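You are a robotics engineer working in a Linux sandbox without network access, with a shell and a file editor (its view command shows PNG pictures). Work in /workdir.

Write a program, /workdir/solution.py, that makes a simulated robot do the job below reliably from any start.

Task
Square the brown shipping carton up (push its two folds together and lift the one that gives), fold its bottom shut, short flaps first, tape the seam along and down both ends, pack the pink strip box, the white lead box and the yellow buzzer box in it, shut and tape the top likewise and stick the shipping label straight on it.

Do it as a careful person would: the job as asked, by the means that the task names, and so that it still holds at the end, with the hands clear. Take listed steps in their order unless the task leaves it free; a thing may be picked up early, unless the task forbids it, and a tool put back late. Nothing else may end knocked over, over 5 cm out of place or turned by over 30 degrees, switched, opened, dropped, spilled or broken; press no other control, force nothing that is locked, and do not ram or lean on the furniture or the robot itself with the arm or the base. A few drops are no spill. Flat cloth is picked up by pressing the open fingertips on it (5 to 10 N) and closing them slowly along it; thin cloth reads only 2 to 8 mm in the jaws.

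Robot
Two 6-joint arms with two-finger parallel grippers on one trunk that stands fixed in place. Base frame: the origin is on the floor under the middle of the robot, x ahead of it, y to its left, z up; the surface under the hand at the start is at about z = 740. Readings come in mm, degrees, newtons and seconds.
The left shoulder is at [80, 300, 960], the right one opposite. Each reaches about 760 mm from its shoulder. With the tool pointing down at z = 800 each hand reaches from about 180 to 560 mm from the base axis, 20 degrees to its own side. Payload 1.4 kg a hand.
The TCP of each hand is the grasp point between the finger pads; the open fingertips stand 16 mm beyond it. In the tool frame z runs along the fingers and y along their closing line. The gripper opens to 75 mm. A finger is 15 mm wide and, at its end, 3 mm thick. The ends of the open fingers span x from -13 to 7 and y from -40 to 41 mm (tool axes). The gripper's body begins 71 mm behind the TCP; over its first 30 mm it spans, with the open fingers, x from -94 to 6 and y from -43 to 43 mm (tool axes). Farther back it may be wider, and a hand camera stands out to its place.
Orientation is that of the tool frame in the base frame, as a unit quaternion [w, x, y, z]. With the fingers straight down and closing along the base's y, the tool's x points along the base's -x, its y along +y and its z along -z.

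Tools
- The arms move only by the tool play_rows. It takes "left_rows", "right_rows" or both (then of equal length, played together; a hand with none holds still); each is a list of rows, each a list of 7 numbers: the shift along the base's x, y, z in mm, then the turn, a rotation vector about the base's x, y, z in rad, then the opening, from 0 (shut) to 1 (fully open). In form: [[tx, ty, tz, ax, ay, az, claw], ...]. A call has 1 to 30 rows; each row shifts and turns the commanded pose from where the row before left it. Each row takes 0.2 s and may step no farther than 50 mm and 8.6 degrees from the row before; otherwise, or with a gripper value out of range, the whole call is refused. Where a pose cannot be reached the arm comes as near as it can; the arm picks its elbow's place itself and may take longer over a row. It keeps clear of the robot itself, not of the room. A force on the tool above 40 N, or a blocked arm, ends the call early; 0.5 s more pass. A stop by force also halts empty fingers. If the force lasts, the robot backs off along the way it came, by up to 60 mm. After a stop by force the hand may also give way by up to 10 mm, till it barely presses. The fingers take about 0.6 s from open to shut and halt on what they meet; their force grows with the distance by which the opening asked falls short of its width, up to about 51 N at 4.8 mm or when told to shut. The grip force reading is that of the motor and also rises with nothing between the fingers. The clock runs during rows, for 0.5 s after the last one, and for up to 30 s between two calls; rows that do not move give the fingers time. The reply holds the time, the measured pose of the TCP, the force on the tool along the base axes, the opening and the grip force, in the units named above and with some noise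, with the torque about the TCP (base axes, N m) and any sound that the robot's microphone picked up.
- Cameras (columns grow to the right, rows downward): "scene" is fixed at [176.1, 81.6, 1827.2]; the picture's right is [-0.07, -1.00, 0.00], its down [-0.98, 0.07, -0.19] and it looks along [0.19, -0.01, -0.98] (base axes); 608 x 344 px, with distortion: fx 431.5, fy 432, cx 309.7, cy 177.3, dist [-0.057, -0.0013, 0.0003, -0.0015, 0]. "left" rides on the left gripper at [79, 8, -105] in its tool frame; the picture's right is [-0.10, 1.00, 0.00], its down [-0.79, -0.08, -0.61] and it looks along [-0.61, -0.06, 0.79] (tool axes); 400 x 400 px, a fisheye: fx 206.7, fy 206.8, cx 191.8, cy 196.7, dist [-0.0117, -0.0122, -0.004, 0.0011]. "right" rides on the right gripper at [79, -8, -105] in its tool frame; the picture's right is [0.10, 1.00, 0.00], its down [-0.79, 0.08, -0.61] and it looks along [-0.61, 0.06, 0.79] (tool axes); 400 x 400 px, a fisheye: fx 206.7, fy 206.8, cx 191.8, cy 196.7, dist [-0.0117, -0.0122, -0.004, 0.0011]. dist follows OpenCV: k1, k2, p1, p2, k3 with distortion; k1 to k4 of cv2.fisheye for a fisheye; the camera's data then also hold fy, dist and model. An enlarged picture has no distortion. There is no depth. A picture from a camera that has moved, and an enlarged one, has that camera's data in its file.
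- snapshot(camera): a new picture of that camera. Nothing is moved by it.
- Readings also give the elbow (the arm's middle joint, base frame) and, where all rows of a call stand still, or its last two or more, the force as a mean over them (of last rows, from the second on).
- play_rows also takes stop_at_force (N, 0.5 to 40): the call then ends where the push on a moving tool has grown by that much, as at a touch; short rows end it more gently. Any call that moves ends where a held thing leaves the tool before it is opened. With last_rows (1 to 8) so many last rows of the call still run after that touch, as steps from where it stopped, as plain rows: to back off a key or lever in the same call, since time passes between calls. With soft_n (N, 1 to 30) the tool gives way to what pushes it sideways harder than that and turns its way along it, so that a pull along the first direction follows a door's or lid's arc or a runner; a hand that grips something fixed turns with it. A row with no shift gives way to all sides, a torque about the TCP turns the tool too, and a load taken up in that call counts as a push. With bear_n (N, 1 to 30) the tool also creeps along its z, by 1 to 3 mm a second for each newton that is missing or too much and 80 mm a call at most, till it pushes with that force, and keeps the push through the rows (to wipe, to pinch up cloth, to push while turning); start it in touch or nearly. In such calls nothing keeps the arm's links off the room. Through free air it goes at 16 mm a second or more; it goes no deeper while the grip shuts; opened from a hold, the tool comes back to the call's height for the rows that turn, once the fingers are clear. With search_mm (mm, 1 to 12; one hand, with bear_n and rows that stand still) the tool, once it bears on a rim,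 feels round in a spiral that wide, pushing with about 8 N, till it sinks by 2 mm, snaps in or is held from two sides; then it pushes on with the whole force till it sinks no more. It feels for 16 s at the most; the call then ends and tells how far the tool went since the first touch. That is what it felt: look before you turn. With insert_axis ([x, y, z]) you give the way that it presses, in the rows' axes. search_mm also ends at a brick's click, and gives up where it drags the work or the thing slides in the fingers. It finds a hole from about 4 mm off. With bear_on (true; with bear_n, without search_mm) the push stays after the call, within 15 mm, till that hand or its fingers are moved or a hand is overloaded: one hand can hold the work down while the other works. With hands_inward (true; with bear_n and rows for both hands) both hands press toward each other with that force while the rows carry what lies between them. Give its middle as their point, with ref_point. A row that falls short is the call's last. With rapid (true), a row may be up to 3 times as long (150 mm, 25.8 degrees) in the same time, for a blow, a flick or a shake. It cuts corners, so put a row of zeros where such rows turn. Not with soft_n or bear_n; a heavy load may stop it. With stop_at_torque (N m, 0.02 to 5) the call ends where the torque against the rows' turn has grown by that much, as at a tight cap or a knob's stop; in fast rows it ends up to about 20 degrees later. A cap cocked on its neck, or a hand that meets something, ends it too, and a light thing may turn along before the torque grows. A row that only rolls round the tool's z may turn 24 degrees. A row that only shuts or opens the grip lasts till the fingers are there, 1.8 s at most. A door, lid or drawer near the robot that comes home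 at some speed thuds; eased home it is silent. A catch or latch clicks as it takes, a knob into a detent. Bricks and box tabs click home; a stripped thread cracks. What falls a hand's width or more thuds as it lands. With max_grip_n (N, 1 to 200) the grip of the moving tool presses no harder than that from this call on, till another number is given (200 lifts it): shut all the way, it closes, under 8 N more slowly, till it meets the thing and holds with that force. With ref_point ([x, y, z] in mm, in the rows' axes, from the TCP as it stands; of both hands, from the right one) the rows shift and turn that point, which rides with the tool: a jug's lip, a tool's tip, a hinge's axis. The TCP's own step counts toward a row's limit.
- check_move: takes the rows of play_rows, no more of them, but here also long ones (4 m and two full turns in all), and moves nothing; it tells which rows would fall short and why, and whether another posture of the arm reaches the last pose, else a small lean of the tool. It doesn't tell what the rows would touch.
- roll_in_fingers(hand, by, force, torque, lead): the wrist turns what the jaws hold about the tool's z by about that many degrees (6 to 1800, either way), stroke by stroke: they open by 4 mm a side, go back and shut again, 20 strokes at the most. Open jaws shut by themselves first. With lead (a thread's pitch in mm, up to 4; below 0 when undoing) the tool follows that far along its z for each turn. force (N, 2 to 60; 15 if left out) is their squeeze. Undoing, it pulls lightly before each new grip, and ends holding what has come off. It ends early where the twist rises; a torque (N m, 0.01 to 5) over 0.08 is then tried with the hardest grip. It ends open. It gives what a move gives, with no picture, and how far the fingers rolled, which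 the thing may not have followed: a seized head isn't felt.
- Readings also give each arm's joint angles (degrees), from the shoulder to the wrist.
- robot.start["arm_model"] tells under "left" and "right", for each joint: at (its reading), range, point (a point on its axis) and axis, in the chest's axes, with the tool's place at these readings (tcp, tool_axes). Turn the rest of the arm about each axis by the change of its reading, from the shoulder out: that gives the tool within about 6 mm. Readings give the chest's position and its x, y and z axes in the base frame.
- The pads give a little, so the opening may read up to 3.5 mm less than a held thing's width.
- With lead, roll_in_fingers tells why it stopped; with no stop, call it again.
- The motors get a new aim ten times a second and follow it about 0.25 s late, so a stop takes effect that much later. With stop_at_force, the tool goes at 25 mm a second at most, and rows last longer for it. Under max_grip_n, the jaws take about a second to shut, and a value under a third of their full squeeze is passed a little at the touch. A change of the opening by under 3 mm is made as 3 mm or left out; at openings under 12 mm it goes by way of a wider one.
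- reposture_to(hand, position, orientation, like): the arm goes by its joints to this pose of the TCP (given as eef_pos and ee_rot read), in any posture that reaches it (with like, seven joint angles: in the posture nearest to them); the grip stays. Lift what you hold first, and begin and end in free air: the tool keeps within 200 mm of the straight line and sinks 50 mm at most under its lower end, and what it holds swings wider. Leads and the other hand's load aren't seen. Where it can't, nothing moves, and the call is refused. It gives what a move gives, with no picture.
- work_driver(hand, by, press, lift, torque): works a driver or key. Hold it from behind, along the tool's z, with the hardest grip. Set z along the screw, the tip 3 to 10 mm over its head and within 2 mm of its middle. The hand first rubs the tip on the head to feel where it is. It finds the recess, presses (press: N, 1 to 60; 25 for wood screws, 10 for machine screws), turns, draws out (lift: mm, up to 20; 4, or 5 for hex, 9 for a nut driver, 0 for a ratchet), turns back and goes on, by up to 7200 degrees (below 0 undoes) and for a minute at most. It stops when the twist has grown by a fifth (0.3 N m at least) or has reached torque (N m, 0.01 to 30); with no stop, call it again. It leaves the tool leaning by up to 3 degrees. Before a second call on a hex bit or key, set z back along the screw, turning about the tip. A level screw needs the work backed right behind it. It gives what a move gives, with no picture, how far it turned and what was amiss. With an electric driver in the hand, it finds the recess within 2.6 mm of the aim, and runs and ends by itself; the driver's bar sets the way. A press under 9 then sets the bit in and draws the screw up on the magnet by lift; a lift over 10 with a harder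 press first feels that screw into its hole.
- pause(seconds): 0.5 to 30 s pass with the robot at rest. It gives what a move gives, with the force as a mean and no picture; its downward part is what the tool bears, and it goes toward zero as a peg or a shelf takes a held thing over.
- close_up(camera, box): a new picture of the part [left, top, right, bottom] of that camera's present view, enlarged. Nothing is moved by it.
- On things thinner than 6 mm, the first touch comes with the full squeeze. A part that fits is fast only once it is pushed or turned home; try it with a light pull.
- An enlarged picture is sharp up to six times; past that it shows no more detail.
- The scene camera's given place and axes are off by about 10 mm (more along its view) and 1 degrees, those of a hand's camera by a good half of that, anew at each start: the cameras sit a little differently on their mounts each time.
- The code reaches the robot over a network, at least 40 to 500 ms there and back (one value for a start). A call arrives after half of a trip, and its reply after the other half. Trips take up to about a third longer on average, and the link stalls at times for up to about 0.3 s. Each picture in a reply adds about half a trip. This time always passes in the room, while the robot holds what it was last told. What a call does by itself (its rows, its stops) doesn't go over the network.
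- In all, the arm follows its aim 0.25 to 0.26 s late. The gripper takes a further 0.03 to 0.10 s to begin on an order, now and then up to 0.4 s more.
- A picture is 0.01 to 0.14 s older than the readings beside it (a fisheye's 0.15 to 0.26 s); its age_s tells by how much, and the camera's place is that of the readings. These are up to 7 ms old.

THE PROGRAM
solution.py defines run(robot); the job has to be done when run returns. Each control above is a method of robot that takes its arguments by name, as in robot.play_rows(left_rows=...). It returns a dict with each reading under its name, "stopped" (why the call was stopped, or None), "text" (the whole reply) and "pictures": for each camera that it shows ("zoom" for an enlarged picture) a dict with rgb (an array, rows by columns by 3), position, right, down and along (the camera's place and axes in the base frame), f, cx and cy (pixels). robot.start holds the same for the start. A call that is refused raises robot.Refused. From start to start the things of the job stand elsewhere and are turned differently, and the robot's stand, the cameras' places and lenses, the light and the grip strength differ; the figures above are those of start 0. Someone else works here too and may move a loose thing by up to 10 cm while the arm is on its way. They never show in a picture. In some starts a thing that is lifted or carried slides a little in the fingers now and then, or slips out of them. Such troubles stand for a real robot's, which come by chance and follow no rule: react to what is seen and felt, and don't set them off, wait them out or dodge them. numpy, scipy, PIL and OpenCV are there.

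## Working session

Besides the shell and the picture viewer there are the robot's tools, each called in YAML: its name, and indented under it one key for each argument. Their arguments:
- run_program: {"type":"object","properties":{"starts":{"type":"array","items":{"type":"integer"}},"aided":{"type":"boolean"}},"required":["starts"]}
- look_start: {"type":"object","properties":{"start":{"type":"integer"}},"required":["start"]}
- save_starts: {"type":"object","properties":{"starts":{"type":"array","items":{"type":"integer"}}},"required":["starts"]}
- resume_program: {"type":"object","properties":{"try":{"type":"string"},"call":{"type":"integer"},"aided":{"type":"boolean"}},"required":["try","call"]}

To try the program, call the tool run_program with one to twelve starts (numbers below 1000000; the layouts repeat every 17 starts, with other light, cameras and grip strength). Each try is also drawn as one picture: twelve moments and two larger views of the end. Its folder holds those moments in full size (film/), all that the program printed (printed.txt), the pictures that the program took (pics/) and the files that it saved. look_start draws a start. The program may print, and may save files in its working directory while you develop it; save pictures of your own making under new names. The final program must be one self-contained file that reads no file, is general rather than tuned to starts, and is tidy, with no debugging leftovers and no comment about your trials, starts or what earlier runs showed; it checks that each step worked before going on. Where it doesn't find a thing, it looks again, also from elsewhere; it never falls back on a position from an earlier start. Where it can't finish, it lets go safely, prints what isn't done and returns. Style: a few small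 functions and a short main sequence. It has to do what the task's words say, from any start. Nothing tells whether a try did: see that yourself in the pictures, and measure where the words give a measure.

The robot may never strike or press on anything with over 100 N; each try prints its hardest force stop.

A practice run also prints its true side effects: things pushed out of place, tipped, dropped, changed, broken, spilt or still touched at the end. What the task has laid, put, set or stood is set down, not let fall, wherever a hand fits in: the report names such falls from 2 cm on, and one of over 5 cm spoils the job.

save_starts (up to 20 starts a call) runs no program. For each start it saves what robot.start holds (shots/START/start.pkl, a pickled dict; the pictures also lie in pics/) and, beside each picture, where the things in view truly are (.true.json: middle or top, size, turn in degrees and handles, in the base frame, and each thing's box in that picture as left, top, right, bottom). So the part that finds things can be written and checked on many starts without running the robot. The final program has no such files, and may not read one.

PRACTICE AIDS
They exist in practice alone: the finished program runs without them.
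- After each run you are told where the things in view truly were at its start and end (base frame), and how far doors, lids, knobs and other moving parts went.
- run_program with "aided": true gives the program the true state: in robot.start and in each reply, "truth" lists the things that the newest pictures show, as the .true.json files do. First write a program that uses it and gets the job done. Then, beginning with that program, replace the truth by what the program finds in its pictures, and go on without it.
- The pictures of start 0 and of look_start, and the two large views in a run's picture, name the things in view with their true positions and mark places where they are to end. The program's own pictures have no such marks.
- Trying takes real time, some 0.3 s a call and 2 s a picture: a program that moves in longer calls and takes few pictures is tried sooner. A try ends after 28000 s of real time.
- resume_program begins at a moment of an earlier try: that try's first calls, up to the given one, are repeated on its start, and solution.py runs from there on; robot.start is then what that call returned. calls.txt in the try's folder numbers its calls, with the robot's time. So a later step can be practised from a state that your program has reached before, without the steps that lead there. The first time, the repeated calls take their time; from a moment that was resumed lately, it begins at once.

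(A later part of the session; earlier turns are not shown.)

```bash
cd /workdir; cat fin/fold.py
```

```text
from handle import *

BOTTOM_UP, UPRIGHT = TABLE + 178, TABLE + 103


def lip_hover(S):
    return lip_tool(S, 8, -28) @ pose((16, 0, -12))


def squaring_poses(S):
    carton = Carton(S, walls=2)
    folds, square = fold_tools(under(carton), 0, (10, 14)), carton.changed(walls=87).S @ pose(-50 * X)
    return {'left': [folds['left'], lip_hover(square), lip_hover(square @ pose(-18 * X)), lip_tool(square, 22)], 'right': [folds['right'], shifted(folds['right'], -18 * X)]}


def pressing_tools(F, spots, up=0):
    """Both hands on their spots on the flat carton whose middle is F."""
    places = {hand: apply(F, spot + up * Z) for hand, spot in spots.items()}
    return {hand: natural(hand, p, np.interp(np.linalg.norm(p - arm_base(hand)), (480, 600), (5, 24))) for hand, p in places.items()}


def draw_flat(rig):
    """Press on the flat carton with both hands and draw it to where it can be squared up."""
    S, will_do = site(rig, flat_carton(seam_frame(400, -35, TABLE, 5)), squaring_poses, (0, 7, -7, 14))
    goal = S @ inv(FLAT_OPENING)
    for _ in range(6):
        T, rise = flat_middle(rig.carton), 150 * np.sin(np.radians(rig.carton.angles['walls']))
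        if will_do(T @ FLAT_OPENING):
            return
        far, angle = gap(T, goal)
        step = blend(T, goal, min(1, 45 / max(angle, 1)))
        across = turn(Z, azimuth_of(step[:3, :3] @ T[0, :3]) / -2) @ Y
        outward = np.clip(295 - T[0, 3] + 95 * abs(across[0]), 0, 60)
        spots = {hand: apply(inv(T), T[:3, 3] + SIDE[hand] * 95 * across + outward * X) + 4.5 * Z for hand in SIDE}
        reach(rig, lambda S: pressing_tools(flat_middle(rig.carton), spots, 50 + rise), 0, 'walls')
        T = flat_middle(rig.carton)
        rig.move(pressing_tools(T, spots, 10))
        rig.settle(*SIDE)
        rig.move(pressing_tools(T, spots), push=dict.fromkeys(SIDE, -6 * Z), speed=15)
        note_carton(rig, flat_carton(step))
        for s in np.r_[np.linspace(0.15, 1, 3 + int(far / 50)), 1]:
            goals = pressing_tools(pose(blend(T, step, s)[:3, 3], blend(T, step, s * s)[:3, :3]), spots)
            ahead = {hand: (apply(P, TIP) - apply(rig.arms[hand].at(), TIP)) * (1, 1, 0) for hand, P in goals.items()}
            pushes = {hand: 3.5 * way / max(8, np.linalg.norm(way)) - 6 * Z for hand, way in ahead.items()}
            rig.firm({hand: [P] for hand, P in goals.items()}, pushes, dict.fromkeys(SIDE, Z), speed=60)
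        status(rig, 'drawn')  #D
        rig.relax(*SIDE)
        rig.move({hand: arm.at() for hand, arm in rig.arms.items()}, push=dict.fromkeys(SIDE, NONE))
        lift(rig, *SIDE, by=(50 + rise) * Z)
        see_carton(rig, 'walls')
    raise Failed('the flat carton could not be drawn into place')


def span(rig):
    return np.linalg.norm(np.subtract(*(apply(arm.at(), TIP) for arm in rig.arms.values())))


def push_folds(rig, effort):
    """Stand a left finger behind one fold, push the other against it and lift that one as it gives."""
    start = rig.carton.angles['walls'] * (rig.carton.angles['walls'] > 6)
    reach(rig, lambda S: fold_tools(under(rig.carton), start, (12, 14), 50), {'left': 0, 'right': 0.16}, 'walls')
    F, u = under(rig.carton), rig.carton.S[:3, 0]

    def push_to(angle, force):
        rig.move(fold_tools(F, angle), push={'left': force * u - 5 * Z, 'right': -force * turn(F[:3, 1], -0.33 * angle) @ u}, speed=40)
    rig.move(fold_tools(F, start, (7, 11), 14), speed=70)
    rig.settle(*SIDE)
    rig.move(fold_tools(F, start, (6, 10), 1.5), push={'left': -4 * Z, 'right': -1.5 * Z * (start == 0)}, speed=10)
    F = shifted(F, u * (apply(inv(F) @ rig.arms['left'].at(), TIP)[0] + 115))
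    rig.move(fold_tools(F, start, (0, -4)), push={'left': 3 * u - 5 * Z, 'right': -4 * u - Z}, speed=25)
    status(rig, 'touch')  #D
    flat = span(rig)
    for angle, force in ((1, effort), (7, effort), (12, effort - 2), (18, 13), (25, 10), (45, 7), (70, 5), (86, 4)):
        if angle > start:
            push_to(angle, force)
            log('    span', angle, '%.0f' % (flat - span(rig)))  #D
        if angle == 45 and start == 0 and flat - span(rig) < 12:
            push_to(20, 3)
            push_to(4, 1)
            break
    status(rig, 'squared')  #D
    rig.move({'left': rig.arms['left'].aim, 'right': shifted(rig.arms['right'].aim, -3 * Z)}, push={'left': -2 * Z, 'right': -0.5 * u - 6 * Z})
    rig.move({'left': shifted(rig.arms['left'].aim, -45 * u)}, push={'left': -Z}, speed=50)
    status(rig, 'left off')  #D
    lift(rig, 'left', by=-15 * u + 70 * Z)
    see_carton(rig, 'walls', walls=86 if angle > 45 else 2)


def square_up(rig):
    """Square the lying carton; the right hand ends holding its walls upright."""
    for effort in (20, 24, 27, 27):
        draw_flat(rig)
        push_folds(rig, effort)
        if rig.carton.angles['walls'] > 70:
            return
        lift(rig, 'right', by=30 * rig.carton.S[:3, 0] + 50 * Z)
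        see_carton(rig, 'walls')
    raise Failed('the carton did not square up')


def caught_flap(rig, hand):
    """Whether the shut jaws have the card between them; from then on its loss is noticed."""
    arm = rig.arms[hand]
    status(rig, 'flap', [hand])  #D
    arm.least_width = 1.0 * (arm.claw == 0 and 1.5 < arm.width < 6)
    return arm.least_width > 0


def stand_up(rig, goal, along, leaving={}):
    """Take the lying carton by a place along its upper flap and stand it on the goal, while the other hand may leave it."""
    left = rig.arms['left']
    reach(rig, lambda S: {'left': lip_hover(far_wall_frame(rig.carton) @ pose(along * X))}, 0.8, *(['walls'] if leaving else []))
    check(rig.carton.angles['walls'] > 60, 'the carton has fallen flat again')
    S = far_wall_frame(rig.carton) @ pose(along * X)
    pivot = apply(S, (0, -79, -103 if rig.carton.angles['other'] else -178))

    def tilted(angle, off):
        edge = apply(S, (0, 77, 77))
        return shifted(lip_tool(S, off), apply(about(pivot, S[:3, 0], -angle), edge) - edge)
    rig.move({'left': [shifted(lip_tool(S, 10, 0), -12 * S[:3, 0]), lip_tool(S, 22)]}, speed=50)
    rig.settle('left')
    rig.move({'left': tilted(1, 11)}, {'left': 26 / 75}, speed=60)
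    rig.move({'left': [tilted(8, 6), tilted(16, 2), tilted(24, 0)], **leaving}, {'left': 0}, dict.fromkeys(leaving, NONE), speed=160)
    check(caught_flap(rig, 'left'), 'the flap was not caught')
    note_carton(rig, by_far_wall(goal, **{**rig.carton.angles, **({'walls': 40} if leaving else {})}))
    if leaving:
        rig.move({'right': shifted(rig.arms['right'].aim, 90 * S[:3, 0] + 40 * S[:3, 2] - 20 * Z), 'left': shifted(left.aim, 25 * Z)})
    first, last = left.aim, hang_tool(goal @ pose(along * X))
    rig.move({'left': [shifted(blend(first, last, s), (46 * np.sin(np.pi * s) + 24 * s) * Z) for s in np.linspace(0, 1, 7)[1:]]})
    rig.settle('left')
    rig.grip({'left': 0}, max_grip_n=3)
    rig.move({'left': last}, speed=25)
    rig.settle('left', tries=2)
    rig.grip({'left': 0}, max_grip_n=200)
    status(rig, 'stood', ['left'])  #D


def erect(rig):
    """Square the flat carton and stand it on its top flaps."""
    if rig.carton.lies():
        clear_site(rig)
        square_up(rig)
        goal = site(rig, Carton(seam_frame(385, -40, BOTTOM_UP)), lambda S: {'left': [hang_tool(S @ pose(-50 * X)), flap_tool(S, 69)], 'right': [end_tool(S, 'right', (70, 81, 97), 42)]})[0]
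        holding, u = rig.arms['right'].aim, rig.carton.S[:3, 0]
        stand_up(rig, goal, -50, {'right': [shifted(holding, 30 * u + 40 * Z), shifted(holding, 70 * u + 50 * Z)]})
        see_carton(rig, 'walls')


def hand_over(rig):
    """The right hand takes the standing carton by its far flap, and the left one leaves it."""
    left, right = rig.arms['left'], rig.arms['right']
    reach(rig, lambda S: {'right': end_tool(far_wall_frame(rig.carton), 'right', (70, 81, 97), 42)}, 0.5, 'walls')
    S = far_wall_frame(rig.carton)
    rig.move({'right': end_tool(S, 'right', (40, 81, 46), 42)}, speed=60)
    rig.settle('right')
    rig.move({'right': end_tool(S, 'right', (40, 77, 46), 42)}, {'right': 0}, rest=3)
    check(caught_flap(rig, 'right'), 'the carton was not handed over')
    if left.least_width:
        rig.grip({'left': 40 / 75})
        rig.move({'left': [shifted(left.aim, S[:3, :3] @ by) for by in ((-35, 0, 40), (-80, -15, 55), (-130, -40, 55))], 'right': right.aim}, push={'left': NONE, 'right': -2 * Z})
    see_carton(rig, 'walls')


def overbend(rig, angle):
    """Bend the corners of the held carton past square, so that they stay open."""
    S, walls = far_wall_frame(rig.carton), rig.carton.angles['walls']
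    rig.travel('left', wall_tool(S, walls, 60, 40), 1)
    rig.move({'left': wall_tool(S, walls, 35), 'right': rig.arms['right'].aim}, push={'right': -2 * Z})
    rig.settle('left')
    rig.move({'left': [wall_tool(S, a) for a in np.linspace(walls, angle, 12)]}, push={'left': 3 * S[:3, 0]}, speed=60)
    rig.move({'left': end_tool(S, 'left', (185, -28, 10), 48)}, push={'left': NONE}, speed=70)
    note_carton(rig, by_far_wall(S, walls=88))
    rig.corners_bent = True


def true_walls(rig):
    """Bend the held carton's walls on, or draw its far wall back, till they stand nearly square."""
    for angle in (122, 128, 132, 134):
        walls = rig.carton.angles['walls']
        if walls < 75 or not rig.corners_bent:
            overbend(rig, angle)
        elif walls > 93:
            square = rig.carton.changed(walls=86)
            by = (far_wall_frame(square) - far_wall_frame(rig.carton))[:3, 3]
            rig.move({'right': shifted(rig.arms['right'].aim, by)}, push={'right': NONE}, speed=30)
            rig.settle('right', tries=1)
            note_carton(rig, square)
        else:
            return
        see_carton(rig, 'walls')
    check(72 < rig.carton.angles['walls'] < 97, 'the carton does not stay square')


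def fold_short_flaps(rig, *hands):
    """Each hand pushes the short flap at its end in and down into the opening; tells whether they stay there."""
    reach(rig, lambda S: {hand: shifted(short_tool(far_wall_frame(rig.carton), hand, 0), 12 * Z) for hand in hands}, 0, 'walls', *hands)
    S = far_wall_frame(rig.carton)
    way = {hand: [short_tool(S, hand, k) for k in range(7)] for hand in hands}
    push = {hand: [S[:3, :3] @ turn(Y, SIDE[hand] * a) @ (SIDE[hand] * f, 0, 0) for f, a in ((4, 0), (5, 10), (4, 35), (3, 65), (3, 90), (3, 105))] for hand in hands}
    rig.move({hand: way[hand][0] for hand in hands})
    rig.settle(*hands)
    rig.move({hand: way[hand][1:4] for hand in hands}, push={hand: push[hand][:3] for hand in hands}, speed=22)
    short_by = max(-SIDE[hand] * apply(inv(S) @ rig.arms[hand].at(), TIP)[0] for hand in hands) - 70
    log('    short by %.0f' % short_by)  #D
    if short_by < 15:
        rig.move({hand: way[hand][4:] for hand in hands}, push={hand: push[hand][3:] for hand in hands}, speed=30)
        status(rig, 'short', hands)  #D
    away = ((75, 0, 25), (150, 10, 70)) if short_by < 15 else ((150, 30, 60),)
    rig.move({hand: [end_tool(S, hand, p, 42) for p in away] for hand in hands}, push=dict.fromkeys(hands, NONE), speed=70)
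    if short_by < 15:
        note_carton(rig, Carton(S, **{**rig.carton.angles, 'walls': 90, **dict.fromkeys(hands, 62)}))
    see_carton(rig, 'walls', *hands)
    return min(rig.carton.angles[hand] for hand in hands) > 42


def take_far_flap(rig):
    """Take the far flap with the left hand, leaning it out a little unless it is folded already."""
    for _ in range(3):
        if rig.arms['left'].least_width:
            return
        angle = rig.carton.angles['far'] if rig.carton.angles['far'] > 18 else -2
        S = reach(rig, lambda S: {'left': flap_tool(S, angle, 66, 140)}, 0.75, 'far')
        rig.move({'left': flap_tool(S, angle)}, speed=60)
        rig.settle('left')
        rig.grip({'left': 0})
        if not caught_flap(rig, 'left'):
            rig.move({'left': flap_tool(S, angle, 66, 140)}, {'left': 0.75})
    check(rig.arms['left'].least_width, 'the long flap was not caught')


def fold_bottom_short_flaps(rig):
    """One hand holds the carton by its far flap while the other folds the short flap at its end."""
    if rig.carton.angles['left'] < 42:
        hand_over(rig)
        check(any(true_walls(rig) or fold_short_flaps(rig, 'left') for _ in range(3)), 'a short flap did not fold')
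    take_far_flap(rig)
    if rig.arms['right'].least_width:
        rig.grip({'right': 0.8})
        rig.move({'right': [end_tool(rig.carton.S, 'right', p, 42) for p in ((70, 77, 80), (120, 68, 92), (160, 45, 85))]}, push={'right': NONE})
    for _ in range(3):
        if fold_short_flaps(rig, 'right'):
            return
        rig.move({'left': about(apply(rig.carton.S, (0, 77, 0)), rig.carton.S[:3, 0], -5) @ rig.arms['left'].aim}, push={'left': -3 * Z})
    raise Failed('a short flap did not fold')


def fold_top_short_flaps(rig):
    check(any(fold_short_flaps(rig, *SIDE) for _ in range(2)), 'a short flap did not fold')


def long_flap_poses(S):
    return {'left': [flap_tool(S, 0, 70, 155), flap_tool(S, 69), flap_tool(S, 66, 62, 150)],
            'right': [bridge_tool(S, (-52, -44, 2)), near_tool(S, -14, 60)]}


def fold_far_flap(rig):
    """Fold the far flap, which is in the left hand, while the right one keeps the short flaps down."""
    left, S = rig.arms['left'], rig.carton.S
    goal, will_do = site(rig, Carton(seam_frame(405, -55, S[2, 3]), **rig.carton.angles), long_flap_poses, (0, -5, -10))
    if not will_do(S):
        held = inv(S) @ left.aim
        note_carton(rig, Carton(goal, **rig.carton.angles))
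        rig.firm({'left': [blend(S, goal, s) @ held for s in (0.3, 0.6, 1, 1)]}, speed=60)
        rig.relax('left')
        S = see_carton(rig)
    if rig.carton.angles['far'] < 30:
        S = reach(rig, lambda S: {'right': bridge_tool(S, (20, -34, 100))}, 0)
        rig.move({'right': bridge_tool(S, (-50, -44, 55)), 'left': flap_tool(S)})
        rig.settle('right')
        rig.move({'right': bridge_tool(S, (-52, -44, 2))}, push={'right': -4 * Z}, speed=40)
        rig.move({'left': [flap_tool(S, angle) for angle in (14, 27, 40)]}, push={'left': NONE}, spin=14)
        rig.move({'right': [bridge_tool(S, (-40, -44, 40)), bridge_tool(S, (20, -44, 100))]}, push={'right': NONE})
    rig.move({'left': [flap_tool(S, angle) for angle in (52, 62, 69)]}, spin=14)
    status(rig, 'far', ['left'])  #D
    note_carton(rig, rig.carton.changed(far=68, left=89, right=89))


def push_near_flap(rig):
    """Push the near flap round its crease, as hard as it needs, while the left hand holds against it."""
    left, right = rig.arms['left'], rig.arms['right']
    S = reach(rig, lambda S: {'right': shifted(near_tool(S, -14, 60), 40 * Z)}, 1, 'far', 'near')
    check(rig.carton.angles['far'] > 45, 'the far long flap did not fold')
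    rig.move({'right': near_tool(S, -14, 60)})
    rig.settle('right')
    rig.move({'right': near_tool(S, 0, 60)}, speed=40)
    held, angle, force = inv(left.at()) @ S, 0, 6
    left.point = apply(held, (-20, 25, 19))
    for _ in range(14):
        across, down = force * np.cos(np.radians(angle)), force * np.sin(np.radians(angle)) + 1.5
        rig.move({'right': near_tool(S, angle + 8, 60), 'left': left.aim}, push={'right': across * S[:3, 1] - down * Z, 'left': (2 - across) * S[:3, 1]}, speed=40)
        tip = apply(inv(left.at() @ held) @ right.at(), TIP) + 39 * Y
        reached = np.degrees(np.arctan2(tip[1] + 5, tip[2]))
        log('    near', '%.0f %.0f' % (reached, force), tip)  #D
        angle, force = max(angle, reached), np.clip(force + 0.25 * (angle + 7 - reached), 4, 12)
        if angle > 46:
            break
    rig.move({'left': left.aim, 'right': near_tool(S, 62, 52)}, push={'left': NONE, 'right': 2 * S[:3, 1] - 8 * Z}, speed=40)
    left.point = TIP
    check(angle > 33, 'the near long flap did not fold')
    return see_carton(rig, 'far', near=65)


def fold_long_flaps(rig):
    """Fold the far flap over the short ones, push the near one after it and crease both."""
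    if min(rig.carton.angles['near'], rig.carton.angles['far']) < 30:
        take_far_flap(rig)
        fold_far_flap(rig)
        S = push_near_flap(rig)
        rig.grip({'left': 16 / 75})
        rig.move({'left': [flap_tool(S, 68, 58, 112), flap_tool(S, 66, 62, 150)]}, speed=40)
        rig.move({'right': end_tool(S, 'right', (-10, 0, 3), 34)}, {'right': 40 / 75}, {'right': -14 * Z}, speed=30, rest=3)
        rig.move({'right': [end_tool(S, 'right', p, 34) for p in ((0, 0, 40), (40, 0, 85))]}, push={'right': NONE})
        see_carton(rig, 'far', 'near', near=46, far=46)
        check(min(rig.carton.angles['near'], rig.carton.angles['far']) > 30, 'the long flaps did not fold')


def slide_carton(rig, goal, will_do):
    """Take the standing carton between the open jaws by two opposite edges and slide it to the goal."""
    def corners(S, out=0, up=0):
        return {hand: shifted(corner_tool(S, hand, out), up * Z) for hand in SIDE}

    def squeeze(S):
        return {hand: SIDE[hand] * 6 * S[:3, :3] @ unit((114, -79, 0)) for hand in SIDE}
    for _ in range(4):
        if will_do(rig.carton.S):
            return
        S = reach(rig, lambda S: corners(S, 42, 15), 0.75)
        rig.move(corners(S, 16))
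        rig.settle(*SIDE)
        rig.move(corners(S), push=squeeze(S), speed=30)
        way = [blend(S, goal, s) for s in np.linspace(0, 1, 7)[1:]]
        note_carton(rig, Carton(goal, **rig.carton.angles))
        rig.move({hand: [corners(G)[hand] for G in way] for hand in SIDE}, push={hand: [squeeze(G)[hand] for G in way] for hand in SIDE}, speed=60)
        rig.settle(*SIDE, within=3, tries=2)
        status(rig, 'slid')  #D
        rig.move({hand: [corners(goal, 16)[hand], corners(goal, 42, 15)[hand]] for hand in SIDE}, push=dict.fromkeys(SIDE, NONE), speed=60)
        see_carton(rig)
    check((gap(rig.carton.S, goal) < vec(35, 10)).all(), 'the carton could not be slid into place')
```

```bash
cd /workdir; cat fin/hands.py fin/track.py fin/dev.py
```

```text
from rig import *

ROLLER = vec(141.5, -50.5, 0)
SHORT_FOLD = [(150, 40, 52, 26, 15), (105, 40, 52, 26, 15), (85, 40, 50, 26, 15), (70, 38, 44, 28, 15), (60, 22, 24, 32, 8), (56, 8, -3, 38, 3), (60, 0, -27, 42, 0)]


def tool(p, z, x=None, y=None, point=TIP):
    """Tool pose with the fingertips at p and the fingers along z."""
    R = axes(z, x=x, y=y)
    return pose(np.asarray(p, float) - R @ point, R)


def slanted(azimuth, tilt):
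    """The direction that leans from straight down toward an azimuth."""
    return turn(Z, azimuth) @ turn(Y, -tilt) @ -Z


def aimed(p, azimuth, tilt, roll=0):
    fingers = slanted(azimuth, tilt)
    return tool(p, fingers, x=turn(fingers, roll) @ -Z)


def azimuth_of(v):
    return np.degrees(np.arctan2(v[1], v[0]))


def natural(hand, p, tilt):
    """The hand leaning away from its shoulder."""
    return aimed(p, azimuth_of(p - arm_base(hand)), tilt)


def seam_frame(x, y, z, swivel=0):
    """Frame of a carton's opening: x along the seam to the right, y away from the robot."""
    return pose((x, y, z), turn(Z, swivel - 90))


def end_tool(S, hand, p, slope, lean=0):
    """A hand that reaches in from its own end of the opening S, jaws across the seam; p's x counts toward that end."""
    end = -SIDE[hand]
    R = turn(X, lean) @ axes(slanted(0, -end * slope), x=vec(end, 0, -1))
    return S @ pose(vec(*p) * (end, 1, 1) - R @ TIP, R)


def short_tool(S, hand, stage):
    """A hand on its way to folding the short flap at its end."""
    return end_tool(S, hand, SHORT_FOLD[stage][:3], *SHORT_FOLD[stage][3:])


def fold_tools(F, angle, out=(0, 0), up=0):
    """Both hands on the two folds of the lying carton, whose walls stand at this angle; F lies under its lower wall."""
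    astride = np.interp(angle, (45, 86), (0, 1))
    fold = vec(111 + out[1] - 7 * astride, -25, 7 + up + 5 * astride) + turn(Y, -angle) @ (150, 0, 0)
    right = tool(fold, slanted(0, -30 - angle / 8), x=-Y, point=TIP + (0, 9, 0))
    return {'left': F @ tool((-115 - out[0], -25, 2 + up), slanted(0, 35), x=-Y), 'right': F @ about(fold, right[:3, 1], -10) @ right}


def lip_tool(S, off, deep=22):
    """The left hand's jaws round the upper flap of a lying carton, coming from above and from the left."""
    along, across = turn(X, -28) @ -Z, turn(X, -28) @ Y
    return S @ pose((0, 77, 77) + along * deep + across * off, axes(along * np.cos(0.66) + X * np.sin(0.66), x=-X))


def hang_tool(S):
    """The left hand that holds the standing carton by its far flap."""
    return S @ pose((0, 77, 55), axes(slanted(0, 38), x=-X))


def wall_tool(S, angle, off=10, z=-20):
    """The left hand's far finger outside the left wall, which stands at this angle."""
    p = vec(-110, 75, z) + turn(Z, angle) @ (-100, off, 0)
    return end_tool(S, 'left', (-p[0], p[1] - 38, z), 48)


def flap_tool(S, angle=0, height=54, out=88):
    """The left hand's fingers astride the far flap, which is folded by this angle."""
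    return about(apply(S, (0, 77, 0)), S[:3, 0], angle) @ end_tool(S, 'left', (out, 77, height), 69)


def bridge_tool(S, p):
    """The right hand lying over both short flaps."""
    return S @ tool(p, slanted(194, 47), x=turn(Z, 14) @ (-1, 0, 1))


def near_tool(S, angle, height):
    """The open right hand's near fingertip on the near flap, which is folded by this angle."""
    return end_tool(S, 'right', vec(-25, -39, 0) + turn(X, -angle) @ (0, -5, height), 34)


def corner_tool(S, hand, out=0):
    """Open jaws round an upright edge of the carton: the far left one or the near right one."""
    end, swivel = -SIDE[hand], azimuth_of(S[:3, 1])
    outward = unit((end, -end, 0))
    azimuth, twist = (45 - 0.75 * swivel, 12 - 0.5 * swivel) if hand == 'left' else (20 - 0.6 * swivel, -8)
    return S @ tool(vec(end * 114, -end * 79, -26) + outward * (out - 21), slanted(azimuth_of(-outward) + azimuth, 48), y=-turn(Z, twist + 90) @ outward)


def clamp_tool(K, hand, out=0):
    """Open fingertips on an end wall of the carton whose middle is K."""
    end = -SIDE[hand]
    R = turn(X, -33) @ axes((-end * np.cos(0.244), np.sin(0.244), 0), x=Y)
    return K @ pose(vec(end * (114 + out), -25, 8) - R @ TIP, R)


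def gun_at(S, along, height, lean):
    """Pose of the tape gun whose roller is at this place over the seam and which runs to the left."""
    R = turn(Y, lean) @ np.column_stack([-Z, X, -Y])
    return S @ pose((along, 0, height) - R @ ROLLER, R)


def side_tool(S, p):
    """The left hand reaching onto the carton from its far side."""
    return aimed(apply(S, p), azimuth_of(S[:3, 1]) - 143, 60, -60)


def box_grip(size, off, tilt, deep=17):
    return tool((-off, 0, size[2] / 2 - deep), slanted(0, tilt), x=X)


def label_grip(azimuth, pitch, deep=14):
    return tool((deep - 57, 0, 0), slanted(azimuth, 90 - pitch), y=Z)


GRIP_TO_TAPE = tool((-42, -17, -5), slanted(0, 15), x=X, point=np.zeros(3))
from carton import *

EDGE_SPOTS = np.array([np.roll((1, side, along), 0) if k == 0 else (1, along, side) for k in (0, 1) for side in (-1, 1) for along in np.linspace(-0.86, 0.86, 7)], float)
EDGE_OUT = np.where(np.abs(EDGE_SPOTS) == 1, EDGE_SPOTS, 0) * (0, 1, 1)
EDGE_RUN = np.abs(EDGE_OUT[:, [0, 2, 1]])
CARTON = {'card': 1, 'tape': 0.8, 'green': -1, 'grey': -0.8, 'pink': -0.3, 'yellow': -0.3, 'red': -0.3}
TICKS = np.linspace(-1, 1, 41)
NAMES = ('x', 'y', 'yaw', 'walls', *FLAPS)


def depths(panels, eye, points):
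    """How far behind each point its line of sight passes through each panel; inf where it misses."""
    normals = units(np.cross(panels[:, 1], panels[:, 2]))
    local = np.linalg.inv(np.stack([panels[:, 1], panels[:, 2], normals], 1))
    start, ways = (eye - panels[:, :1]) @ local, units(points - eye) @ local
    far = -start[..., 2] / (ways[..., 2] + 1e-9)
    hit = (np.abs(start + far[..., None] * ways).max(-1) < 1) & (far > 0)
    return np.where(hit, far - np.linalg.norm(points - eye, axis=1), np.inf)


def edge_profiles(view, carton, reach):
    """For the edge spots that a view shows: their numbers, their directions across the edge, and how well the picture fits each shift that way."""
    panels, eye = carton.panels(), view.T[:3, 3]
    points, runs, outs = ((table @ panels).reshape(-1, 3) for table in (EDGE_SPOTS, EDGE_RUN, EDGE_OUT))
    normals = units(np.cross(runs, outs))
    across = units(np.cross(runs, points - eye))
    across *= np.sign((across * outs).sum(1))[:, None]
    points = points + 2 * np.abs((normals * across).sum(1))[:, None] * across
    beyond = depths(panels, eye, points + 3.5 * across)
    parallel = np.abs(normals[::len(EDGE_SPOTS)] @ normals.T) > 0.94
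    px = view.project(points + np.array([0 * across, across, units(runs)]))
    shown = np.flatnonzero((beyond.min(0) > -12) & ~(parallel & (beyond < 25)).any(0) & (depths(panels, eye, points - 2.5 * across).min(0) > -25)
                           & np.isfinite(px).all((0, 2)) & (resample(view, view.free, points[None])[0] > 0.5))
    if not len(shown):
        return shown, across[shown], np.zeros((0, len(TICKS))), np.zeros(0), np.zeros(0)
    spot, step, run = (a[shown, None, None] for a in (px[0], px[1] - px[0], px[2] - px[0]))
    scale = np.linalg.norm(step, axis=-1, keepdims=True)
    lines = spot + reach * TICKS[:, None] * step + vec(-2.5, 0, 2.5)[:, None, None] * run
    half = np.maximum(max(1.0, reach / 20), 1.0 / scale) * step
    inner, outer = (cv2.remap(view.layers, (lines + s * half).reshape(len(shown), -1, 2).astype(np.float32), None, cv2.INTER_LINEAR).reshape(len(shown), 3, -1, 4) for s in (-1, 1))
    free = np.minimum(inner[..., 3], outer[..., 3]).min(1) > 0.99
    change = ((inner - outer)[..., :2].mean(1) ** 2).sum(-1)
    edge = change / (change + 100) * free
    card = (inner + outer)[..., 2].mean(1) / 2
    outline = np.isinf(beyond.min(0))[shown]
    behind = np.exp(-np.abs(TICKS[:, None] - TICKS) * 3) * (TICKS[:, None] > TICKS + 0.06) / 5
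    weight = np.sqrt(np.linalg.norm(runs[shown], axis=1) / 60) * (0.8 if view.camera == 'scene' else np.minimum(1, scale.ravel() / 0.9))
    inside, outside = (free - card) @ behind.T, card @ behind
    fit = edge - 0.4 * free - 0.25 * inside - 0.1 * outline[:, None] * outside
    return shown, across[shown], fit * weight[:, None], weight, outline


def varied(carton, change):
    return carton.changed(*change[:3], **{name: carton.angles[name] + c for name, c in zip(NAMES[3:], change[3:])})


def strayed(carton, guess):
    """The change that leads from the guess to the carton."""
    turns = {name: carton.angles[name] for name in NAMES[3:]}
    S = guess.changed(**turns).S
    yaw = azimuth_of(turn(Z, -azimuth_of(S[:3, 0])) @ carton.S[:3, 0])
    return np.r_[(carton.S - S)[:2, 3], yaw, [turns[name] - guess.angles[name] for name in turns]]


def snug(views, carton, reach, guess, spread):
    """Shift the carton's edges by up to reach so that they fit the pictures best; also gives the fit."""
    spots = [(EDGE_SPOTS @ varied(carton, change).panels()).reshape(-1, 3) for change in np.eye(9, 8)]
    found = [edge_profiles(view, carton, reach) for view in views]
    shown, across, fits, weights, outline = (np.concatenate(part) for part in zip(*found))
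    slopes = ((np.array(spots[:-1]) - spots[-1])[:, shown] * across).sum(2)
    fits = np.pad(gaussian_filter1d(fits, max(2, 1.2 * 20 / reach), axis=1, mode='nearest'), ((0, 0), (1, 1)), 'minimum')
    rows, off = np.arange(len(shown)), strayed(carton, guess)

    def score(changes):
        ticks = (changes @ slopes * (20 / reach) + 21.5).clip(0, 42).astype(int)
        return fits[rows, ticks].sum(1) - 1.5 * np.log1p(((off + changes) / spread) ** 2).sum(1)
    random = np.random.default_rng(0)
    middle, width = np.zeros(8), np.minimum(reach * vec(0.4, 0.4, 0.15, 0.2, 0.3, 0.3, 0.3, 0.3), spread)
    for _ in range(8):
        changes = middle + width * random.normal(size=(250, 8))
        best = changes[np.argsort(-score(changes))[:20]]
        middle, width = best.mean(0), 0.3 * width + 0.7 * best.std(0)
    return varied(carton, middle), score(middle[None])[0], weights[outline > 0].sum()


def prepare(view):
    card = evidence(view, CARTON)
    logs = 100 * np.log(cv2.GaussianBlur(view.rgb.astype(np.float32), (0, 0), 0.7) + 8)
    view.layers = np.dstack([logs.mean(2), 1.5 * (logs[..., 0] - logs[..., 1]), card, view.free]).astype(np.float32)


def track(views, guess, loose):
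    """The carton near a guess that fits the pictures best, with the angles that are loose; and how well it fits."""
    for view in views:
        prepare(view)
    spread = vec(12, 12, 4, *(25 if name in loose else 3 for name in NAMES[3:]))

    def best_of(cartons, *reaches):
        for reach in reaches:
            fits = sorted((snug(views, carton, reach, guess, spread) for carton in cartons), key=lambda fit: -fit[1])
            cartons = [fit[0] for fit in fits[:max(2, len(fits) // 4)]]
        return fits[0]

    def unfolded(best):
        for name in loose:
            tried = best_of([best[0].changed(**{name: angle}) for angle in range(2, 104, 12)], 14)[0]
            best = best_of([best[0], tried, tried], 8)
        return best
    best = unfolded(best_of([guess, best_of([guess], 32)[0]], 14, 8))
    for yaw, enough in ((0, 0.2), (22, 0.1), (-22, 0.1)):
        if best[1] < enough * best[2]:
            starts = [guess, guess.changed(**best[0].angles)][:1 + bool(loose)]
            wide = [start.changed(x, y, yaw) for x, y in itertools.product(range(-90, 91, 36), repeat=2) for start in starts]
            best = max(best, unfolded(best_of(wide, 36, 22, 14, 8)), key=lambda fit: fit[1])
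    return Carton(best[0].S, **{**guess.angles, **{name: best[0].angles[name] for name in loose}}), best[1] / max(best[2], 1)
import pickle, os, time, traceback, sys
np.set_printoptions(precision=1,suppress=True,linewidth=200)
_logf=open('log.txt','w'); _trf=open('trace.txt','w'); DEV={'n':0,'G':np.eye(4),'look':0,'step':''}
def log(*a): print(*a,file=_logf,flush=True)
def status(rig,tag='',hands=SIDE):
    for h in hands:
        a=rig.arms[h]; T=a.at()
        log('  ',tag,'t%.0f'%rig.reply['time'],h[0],'at',T[:3,3],'err',T[:3,3]-a.aim[:3,3],'%.1fdeg'%gap(T,a.aim)[1],'F',a.force,'w',a.width)
class Counted:
    def __init__(s,robot): s.__dict__.update(_r=robot,start=robot.start,Refused=robot.Refused)
    def __getattr__(s,k):
        f=getattr(s._r,k)
        def g(**a):
            if k=='play_rows' and FILM and not a.pop('whole',0):
                n=len(a.get('left_rows') or a['right_rows'])
                for i in range(0,n,FILM):
                    r=g(whole=1,**{q:x[i:i+FILM] if q.endswith('rows') else x for q,x in a.items()}); spy(RIG[0],r)
                    if r['stopped']: break
                return r
            DEV['n']+=1; r=f(**a)
            if k in('play_rows','pause') and RIG:
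                w=sys._getframe(1); st=[]
                while w: st.append('%s:%d'%(w.f_code.co_name,w.f_lineno)); w=w.f_back
                print(DEV['n'],'t%.1f'%r['time'],len(a.get('left_rows') or a.get('right_rows') or []),'<'.join(x.split(':')[0] for x in st[1:4]),*['| %s q %s trail %s F %s w %.1f g %.0f'%(h[0],read_joints(r,h),joints_for(h,RIG[0].arms[h].sent)[0]-read_joints(r,h),np.r_[r[h+'_wrist_force'],100*np.array(r[h+'_torque'])],r[h+'_grip_width'],r[h+'_grasp_force']) for h in SIDE if h+'_rows' in a],r['stopped'] or '',file=_trf,flush=True)
            for l in r['text'].split('\n'):
                if 'hear' in l and 'rip' not in l: log('     HEARD',l[:100])
            return r
        return g
RIG=[]
def spy(rig,r=None,tag=''):
    rig.moved=False
    for a in rig.arms.values(): a.read(r or rig.reply)
    V=close_up(rig,vec(380,0,840),260)+[rig.look(h) for h in SIDE if h[0] in SPY]; T=truths(V); c=rig.carton and true_carton(T,rig.carton,DEV['G']); keep('spy',V)
    P=[apply(inv(under(c) if abs(c.S[2,1])>0.7 else c.S),apply(a.at(),a.point)).round() if c else a.at()[:3,3].round() for a in rig.arms.values()]
    log('     spy',tag,DEV['look'],c and show(c),'L',P[0],rig.arms['left'].force.round(),'R',P[1],rig.arms['right'].force.round())
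def truths(views): return {t['name'].replace('brown shipping carton','c').strip():t for v in views for t in v.truth or []}
def true_things(T):
    o={k.split()[0]:pose(t['centre'],turn(Z,t['yaw'])) for k,t in T.items() if 'box' in k}
    if 'c inside' in T: t=T['c inside']; R=turn(Z,t['yaw']); o['flat']=pose(vec(*t['top'][:2],745)+44.5*R[:,1]+77*R[:,0],R)
    if 'red tape gun' in T: t=T['red tape gun']; o['gun']=pose(t['centre'],turn(Z,t['yaw']))
    if 'shipping label' in T: t=T['shipping label']; o['label']=pose(t['centre'],turn(Z,t['yaw']+90))
    return o
def yaw_of(T): return np.degrees(np.arctan2(T[1,0],T[0,0]))
def miss(k,F,T):
    p=180 if k in BOXES else 360
    return '%s %s'%(k,None) if F is None else '%s %s %.0f'%(k,F[:2,3].round(),yaw_of(F))+('' if T is None else ' err %s %.1f'%(F[:2,3]-(DEV['G']@T)[:2,3],(yaw_of(F)-yaw_of(DEV['G']@T)+p/2)%p-p/2))
def keep(name,views,**extra):
    os.makedirs('looks',exist_ok=True); DEV['look']+=1
    V=[{**{k:x for k,x in v.__dict__.items() if k not in('colours','free')},'arms':{h:a.__dict__ for h,a in v.arms.items()}} for v in views]
    pickle.dump(dict(extra,views=V,G=DEV['G'],step=DEV['step'],n=DEV['n']),open('looks/%03d_%s.pkl'%(DEV['look'],name),'wb'))
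def align(rig,views,F):
    keep('survey',views); T=true_things(truths(views)); ks=[k for k in F if F[k] is not None and k in T and gap(F[k],T[k])[0]<60]
    if len(ks)>2:
        A=np.array([F[k][:3,3] for k in ks]); B=np.array([T[k][:3,3] for k in ks]); a,b=A.mean(0),B.mean(0)
        R=turn(Z,np.degrees(np.arctan2(np.cross(B-b,A-a)[:,2].sum(),((A-a)*(B-b))[:,:2].sum()))); DEV['G']=pose((a-R@b)*(1,1,0),R)
    log('edge %.0f wall %.0f'%(rig.edge,rig.wall),'|'.join(miss(k,F[k],T.get(k)) for k in F))
def noted(rig,name,views,F):
    log('   #%d'%(DEV['look']+1),'t%.0f'%rig.reply['time'],miss(name,F,true_things(truths(views)).get(name)),[v.camera[0] for v in views]); keep(name,views,found=F,near=rig.things.get(name),thing=name)
def cparts(th):
    c,s=np.cos(np.radians(th)),np.sin(np.radians(th)); P={}
    for n,p,h in (('front',(-75*c,-75*s-2),50.5),('back',(75*c,75*s+2),50.5),('left',(-110-2*s,2*c),46.5),('right',(110+2*s,-2*c),46.5)):
        P['c %s wall'%n if n!='front' else 'c']=('centre',vec(p[0],0,p[1]))
        P['c %s bottom flap'%n]=('pivot',vec(p[0],-h,p[1])); P['c %s top flap'%n]=('pivot',vec(p[0],h,p[1]))
    return P
def true_carton(T,guess,G):
    top=guess.angles['other']>45; last=DEV.setdefault('angles',{})
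    last.update({k:t['now'] for k,t in T.items() if 'now' in t})
    th=next((T[k]['now'] if k!='c back wall' else 180-T[k]['now'] for k in ('c left wall','c right wall','c back wall') if k in T),last.get('th',2)); last['th']=th
    P=cparts(th); ks=[k for k in P if k in T]
    if len(ks)<3: return None
    A=[P[k][1] for k in ks]; B=[vec(*T[k][P[k][0]]) for k in ks]; a,b=np.mean(A,0),np.mean(B,0)
    A=[p-a for p in A]; B=[p-b for p in B]
    for k in ks:
        if 'flap' in k and k.split()[1] in('front','back'):
            A.append(X*60*(1 if k in('c back bottom flap','c front top flap') else -1)); B.append(60*vec(*T[k]['axis']))
    R=Rotation.align_vectors(np.array(B),np.array(A))[0].as_matrix(); K=G@pose(b-R@a,R)
    sx=1 if K[:3,0]@guess.S[:3,0]>0 else -1; z=Y*(1 if top else -1); y=np.cross(z,X*sx)
    S=K@pose(z*50.5,np.column_stack([X*sx,y,z])); e='top' if top else 'bottom'
    names=dict(far='back' if y[2]>0 else 'front',near='front' if y[2]>0 else 'back',right='right' if sx>0 else 'left',left='left' if sx>0 else 'right')
    c=Carton(S,walls=180-th if top else th,other=guess.angles['other'],**{k:last.get('c %s %s flap'%(n,e),0) for k,n in names.items()})
    c.legs=[last.get('c %s %s flap'%(n,'bottom' if top else 'top'),0) for n in names.values()]; return c
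def show(c): return '%s yaw %.1f tip %.0f '%(c.S[:3,3],yaw_of(c.S)+90,np.degrees(np.arccos(min(1,max(abs(c.S[2,2]),abs(c.S[2,1]))))))+' '.join('%s=%.0f'%(k[0],a) for k,a in c.angles.items() if k!='other')
def tracked(rig,views,guess,loose,c,fit):
    T=truths(views); true=true_carton(T,c,DEV['G']); tag='   #%d t%.0f %s'%(DEV['look']+1,rig.reply['time'],''.join(v.camera[0] for v in views))
    keep('carton',views,guess=(guess.S,guess.angles),loose=loose,true=true and (true.S,true.angles,true.legs),blocks=dict(rig.blocks),found=(c.S,c.angles))
    log(tag,show(c),'fit %.2f'%fit,'| off' if true else '',*([c.S[:2,3]-true.S[:2,3],'%.1f'%(yaw_of(c.S)-yaw_of(true.S)),' '.join('%s%+.0f'%(k[0],a-true.angles[k]) for k,a in c.angles.items() if abs(a-true.angles[k])>4),'tip %s'%show(true).split('tip ')[1].split()[0]] if true else []))
def peek(rig,*cams):
    r=[rig.look(c) for c in cams]; return r,truths(r)
def gunlog(rig,S,tag):
    R=rig.arms['right']; s=''
    if tag in('ready','first half','down'):
        V,T=peek(rig,'right','scene'); keep('gun_held',V,grip=R.hold,S=S); g=T.get('red tape gun')
        if g: s='grip off %s'%apply(inv(R.at()@inv(R.hold)),apply(DEV['G'],g['centre']))
    log('    ',tag,'roller',apply(inv(S),apply(R.at(),R.point)),'F',S[:3,:3].T@R.force,'w',R.width,s)
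def boxlog(rig):
    V,T=peek(rig,'left'); keep('packed',V,S=rig.carton.S)
    log('     boxes',*['%s %s %.0f tilt %s'%(k[:5],apply(inv(rig.carton.S)@DEV['G'],t['centre']).round(),t['yaw'],t.get('tilt')) for k,t in T.items() if 'box' in k])
def labellog(rig,tag):
    V,T=peek(rig,'right','scene'); keep('label_'+tag,V,S=rig.carton.S); t=T.get('shipping label'); R=rig.arms['right']
    log('     label',tag,t and (apply(inv(rig.carton.S)@DEV['G'],t['centre']).round(),'yaw',t['yaw']+yaw_of(DEV['G'])-yaw_of(rig.carton.S),'tilt',t.get('tilt')),'w',R.width)
def pack_state(rig):
    d={k:v for k,v in rig.__dict__.items() if k not in('robot','arms','scene','carton','reply','last_seen')}
    return dict(rig=d,arms={h:a.__dict__ for h,a in rig.arms.items()},scene=rig.scene and {k:v for k,v in rig.scene.__dict__.items() if k not in('arms','colours','free')},carton=rig.carton and (rig.carton.S,rig.carton.angles),dev=dict(DEV))
def run_dev(robot):
    rig=Rig(Counted(robot)); first=0; RIG.append(rig)
    if RESUME:
        s=pickle.load(open('/workdir/runs/%s/ck%02d.pkl'%RESUME,'rb')); first=RESUME[1]; rig.__dict__.update(s['rig']); DEV.update(s['dev'])
        for h in SIDE: rig.arms[h].__dict__.update(s['arms'][h])
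        rig.scene=View.__new__(View); rig.scene.__dict__.update(s['scene']); rig.last_seen=rig.carton=s['carton'] and Carton(s['carton'][0],**s['carton'][1])
    try:
        for k,(step,_) in enumerate(STEPS):
            if first<=k<=LAST:
                DEV['step']='%02d_%s'%(k,step.__name__); log('== %d %s call %d t%.0f'%(k,step.__name__,DEV['n'],rig.reply['time'])); pickle.dump(pack_state(rig),open('ck%02d.pkl'%k,'wb')); attempt(rig,step)
        log('DONE t%.0f'%rig.reply['time']); pickle.dump(pack_state(rig),open('ck%02d.pkl'%(min(LAST,len(STEPS))+1),'wb')); log('call',DEV['n'])
    except Failed as e: log('FAILED',e,'call',DEV['n'])
    except Exception: log('CRASH',traceback.format_exc()[-900:])
run=run_dev
```

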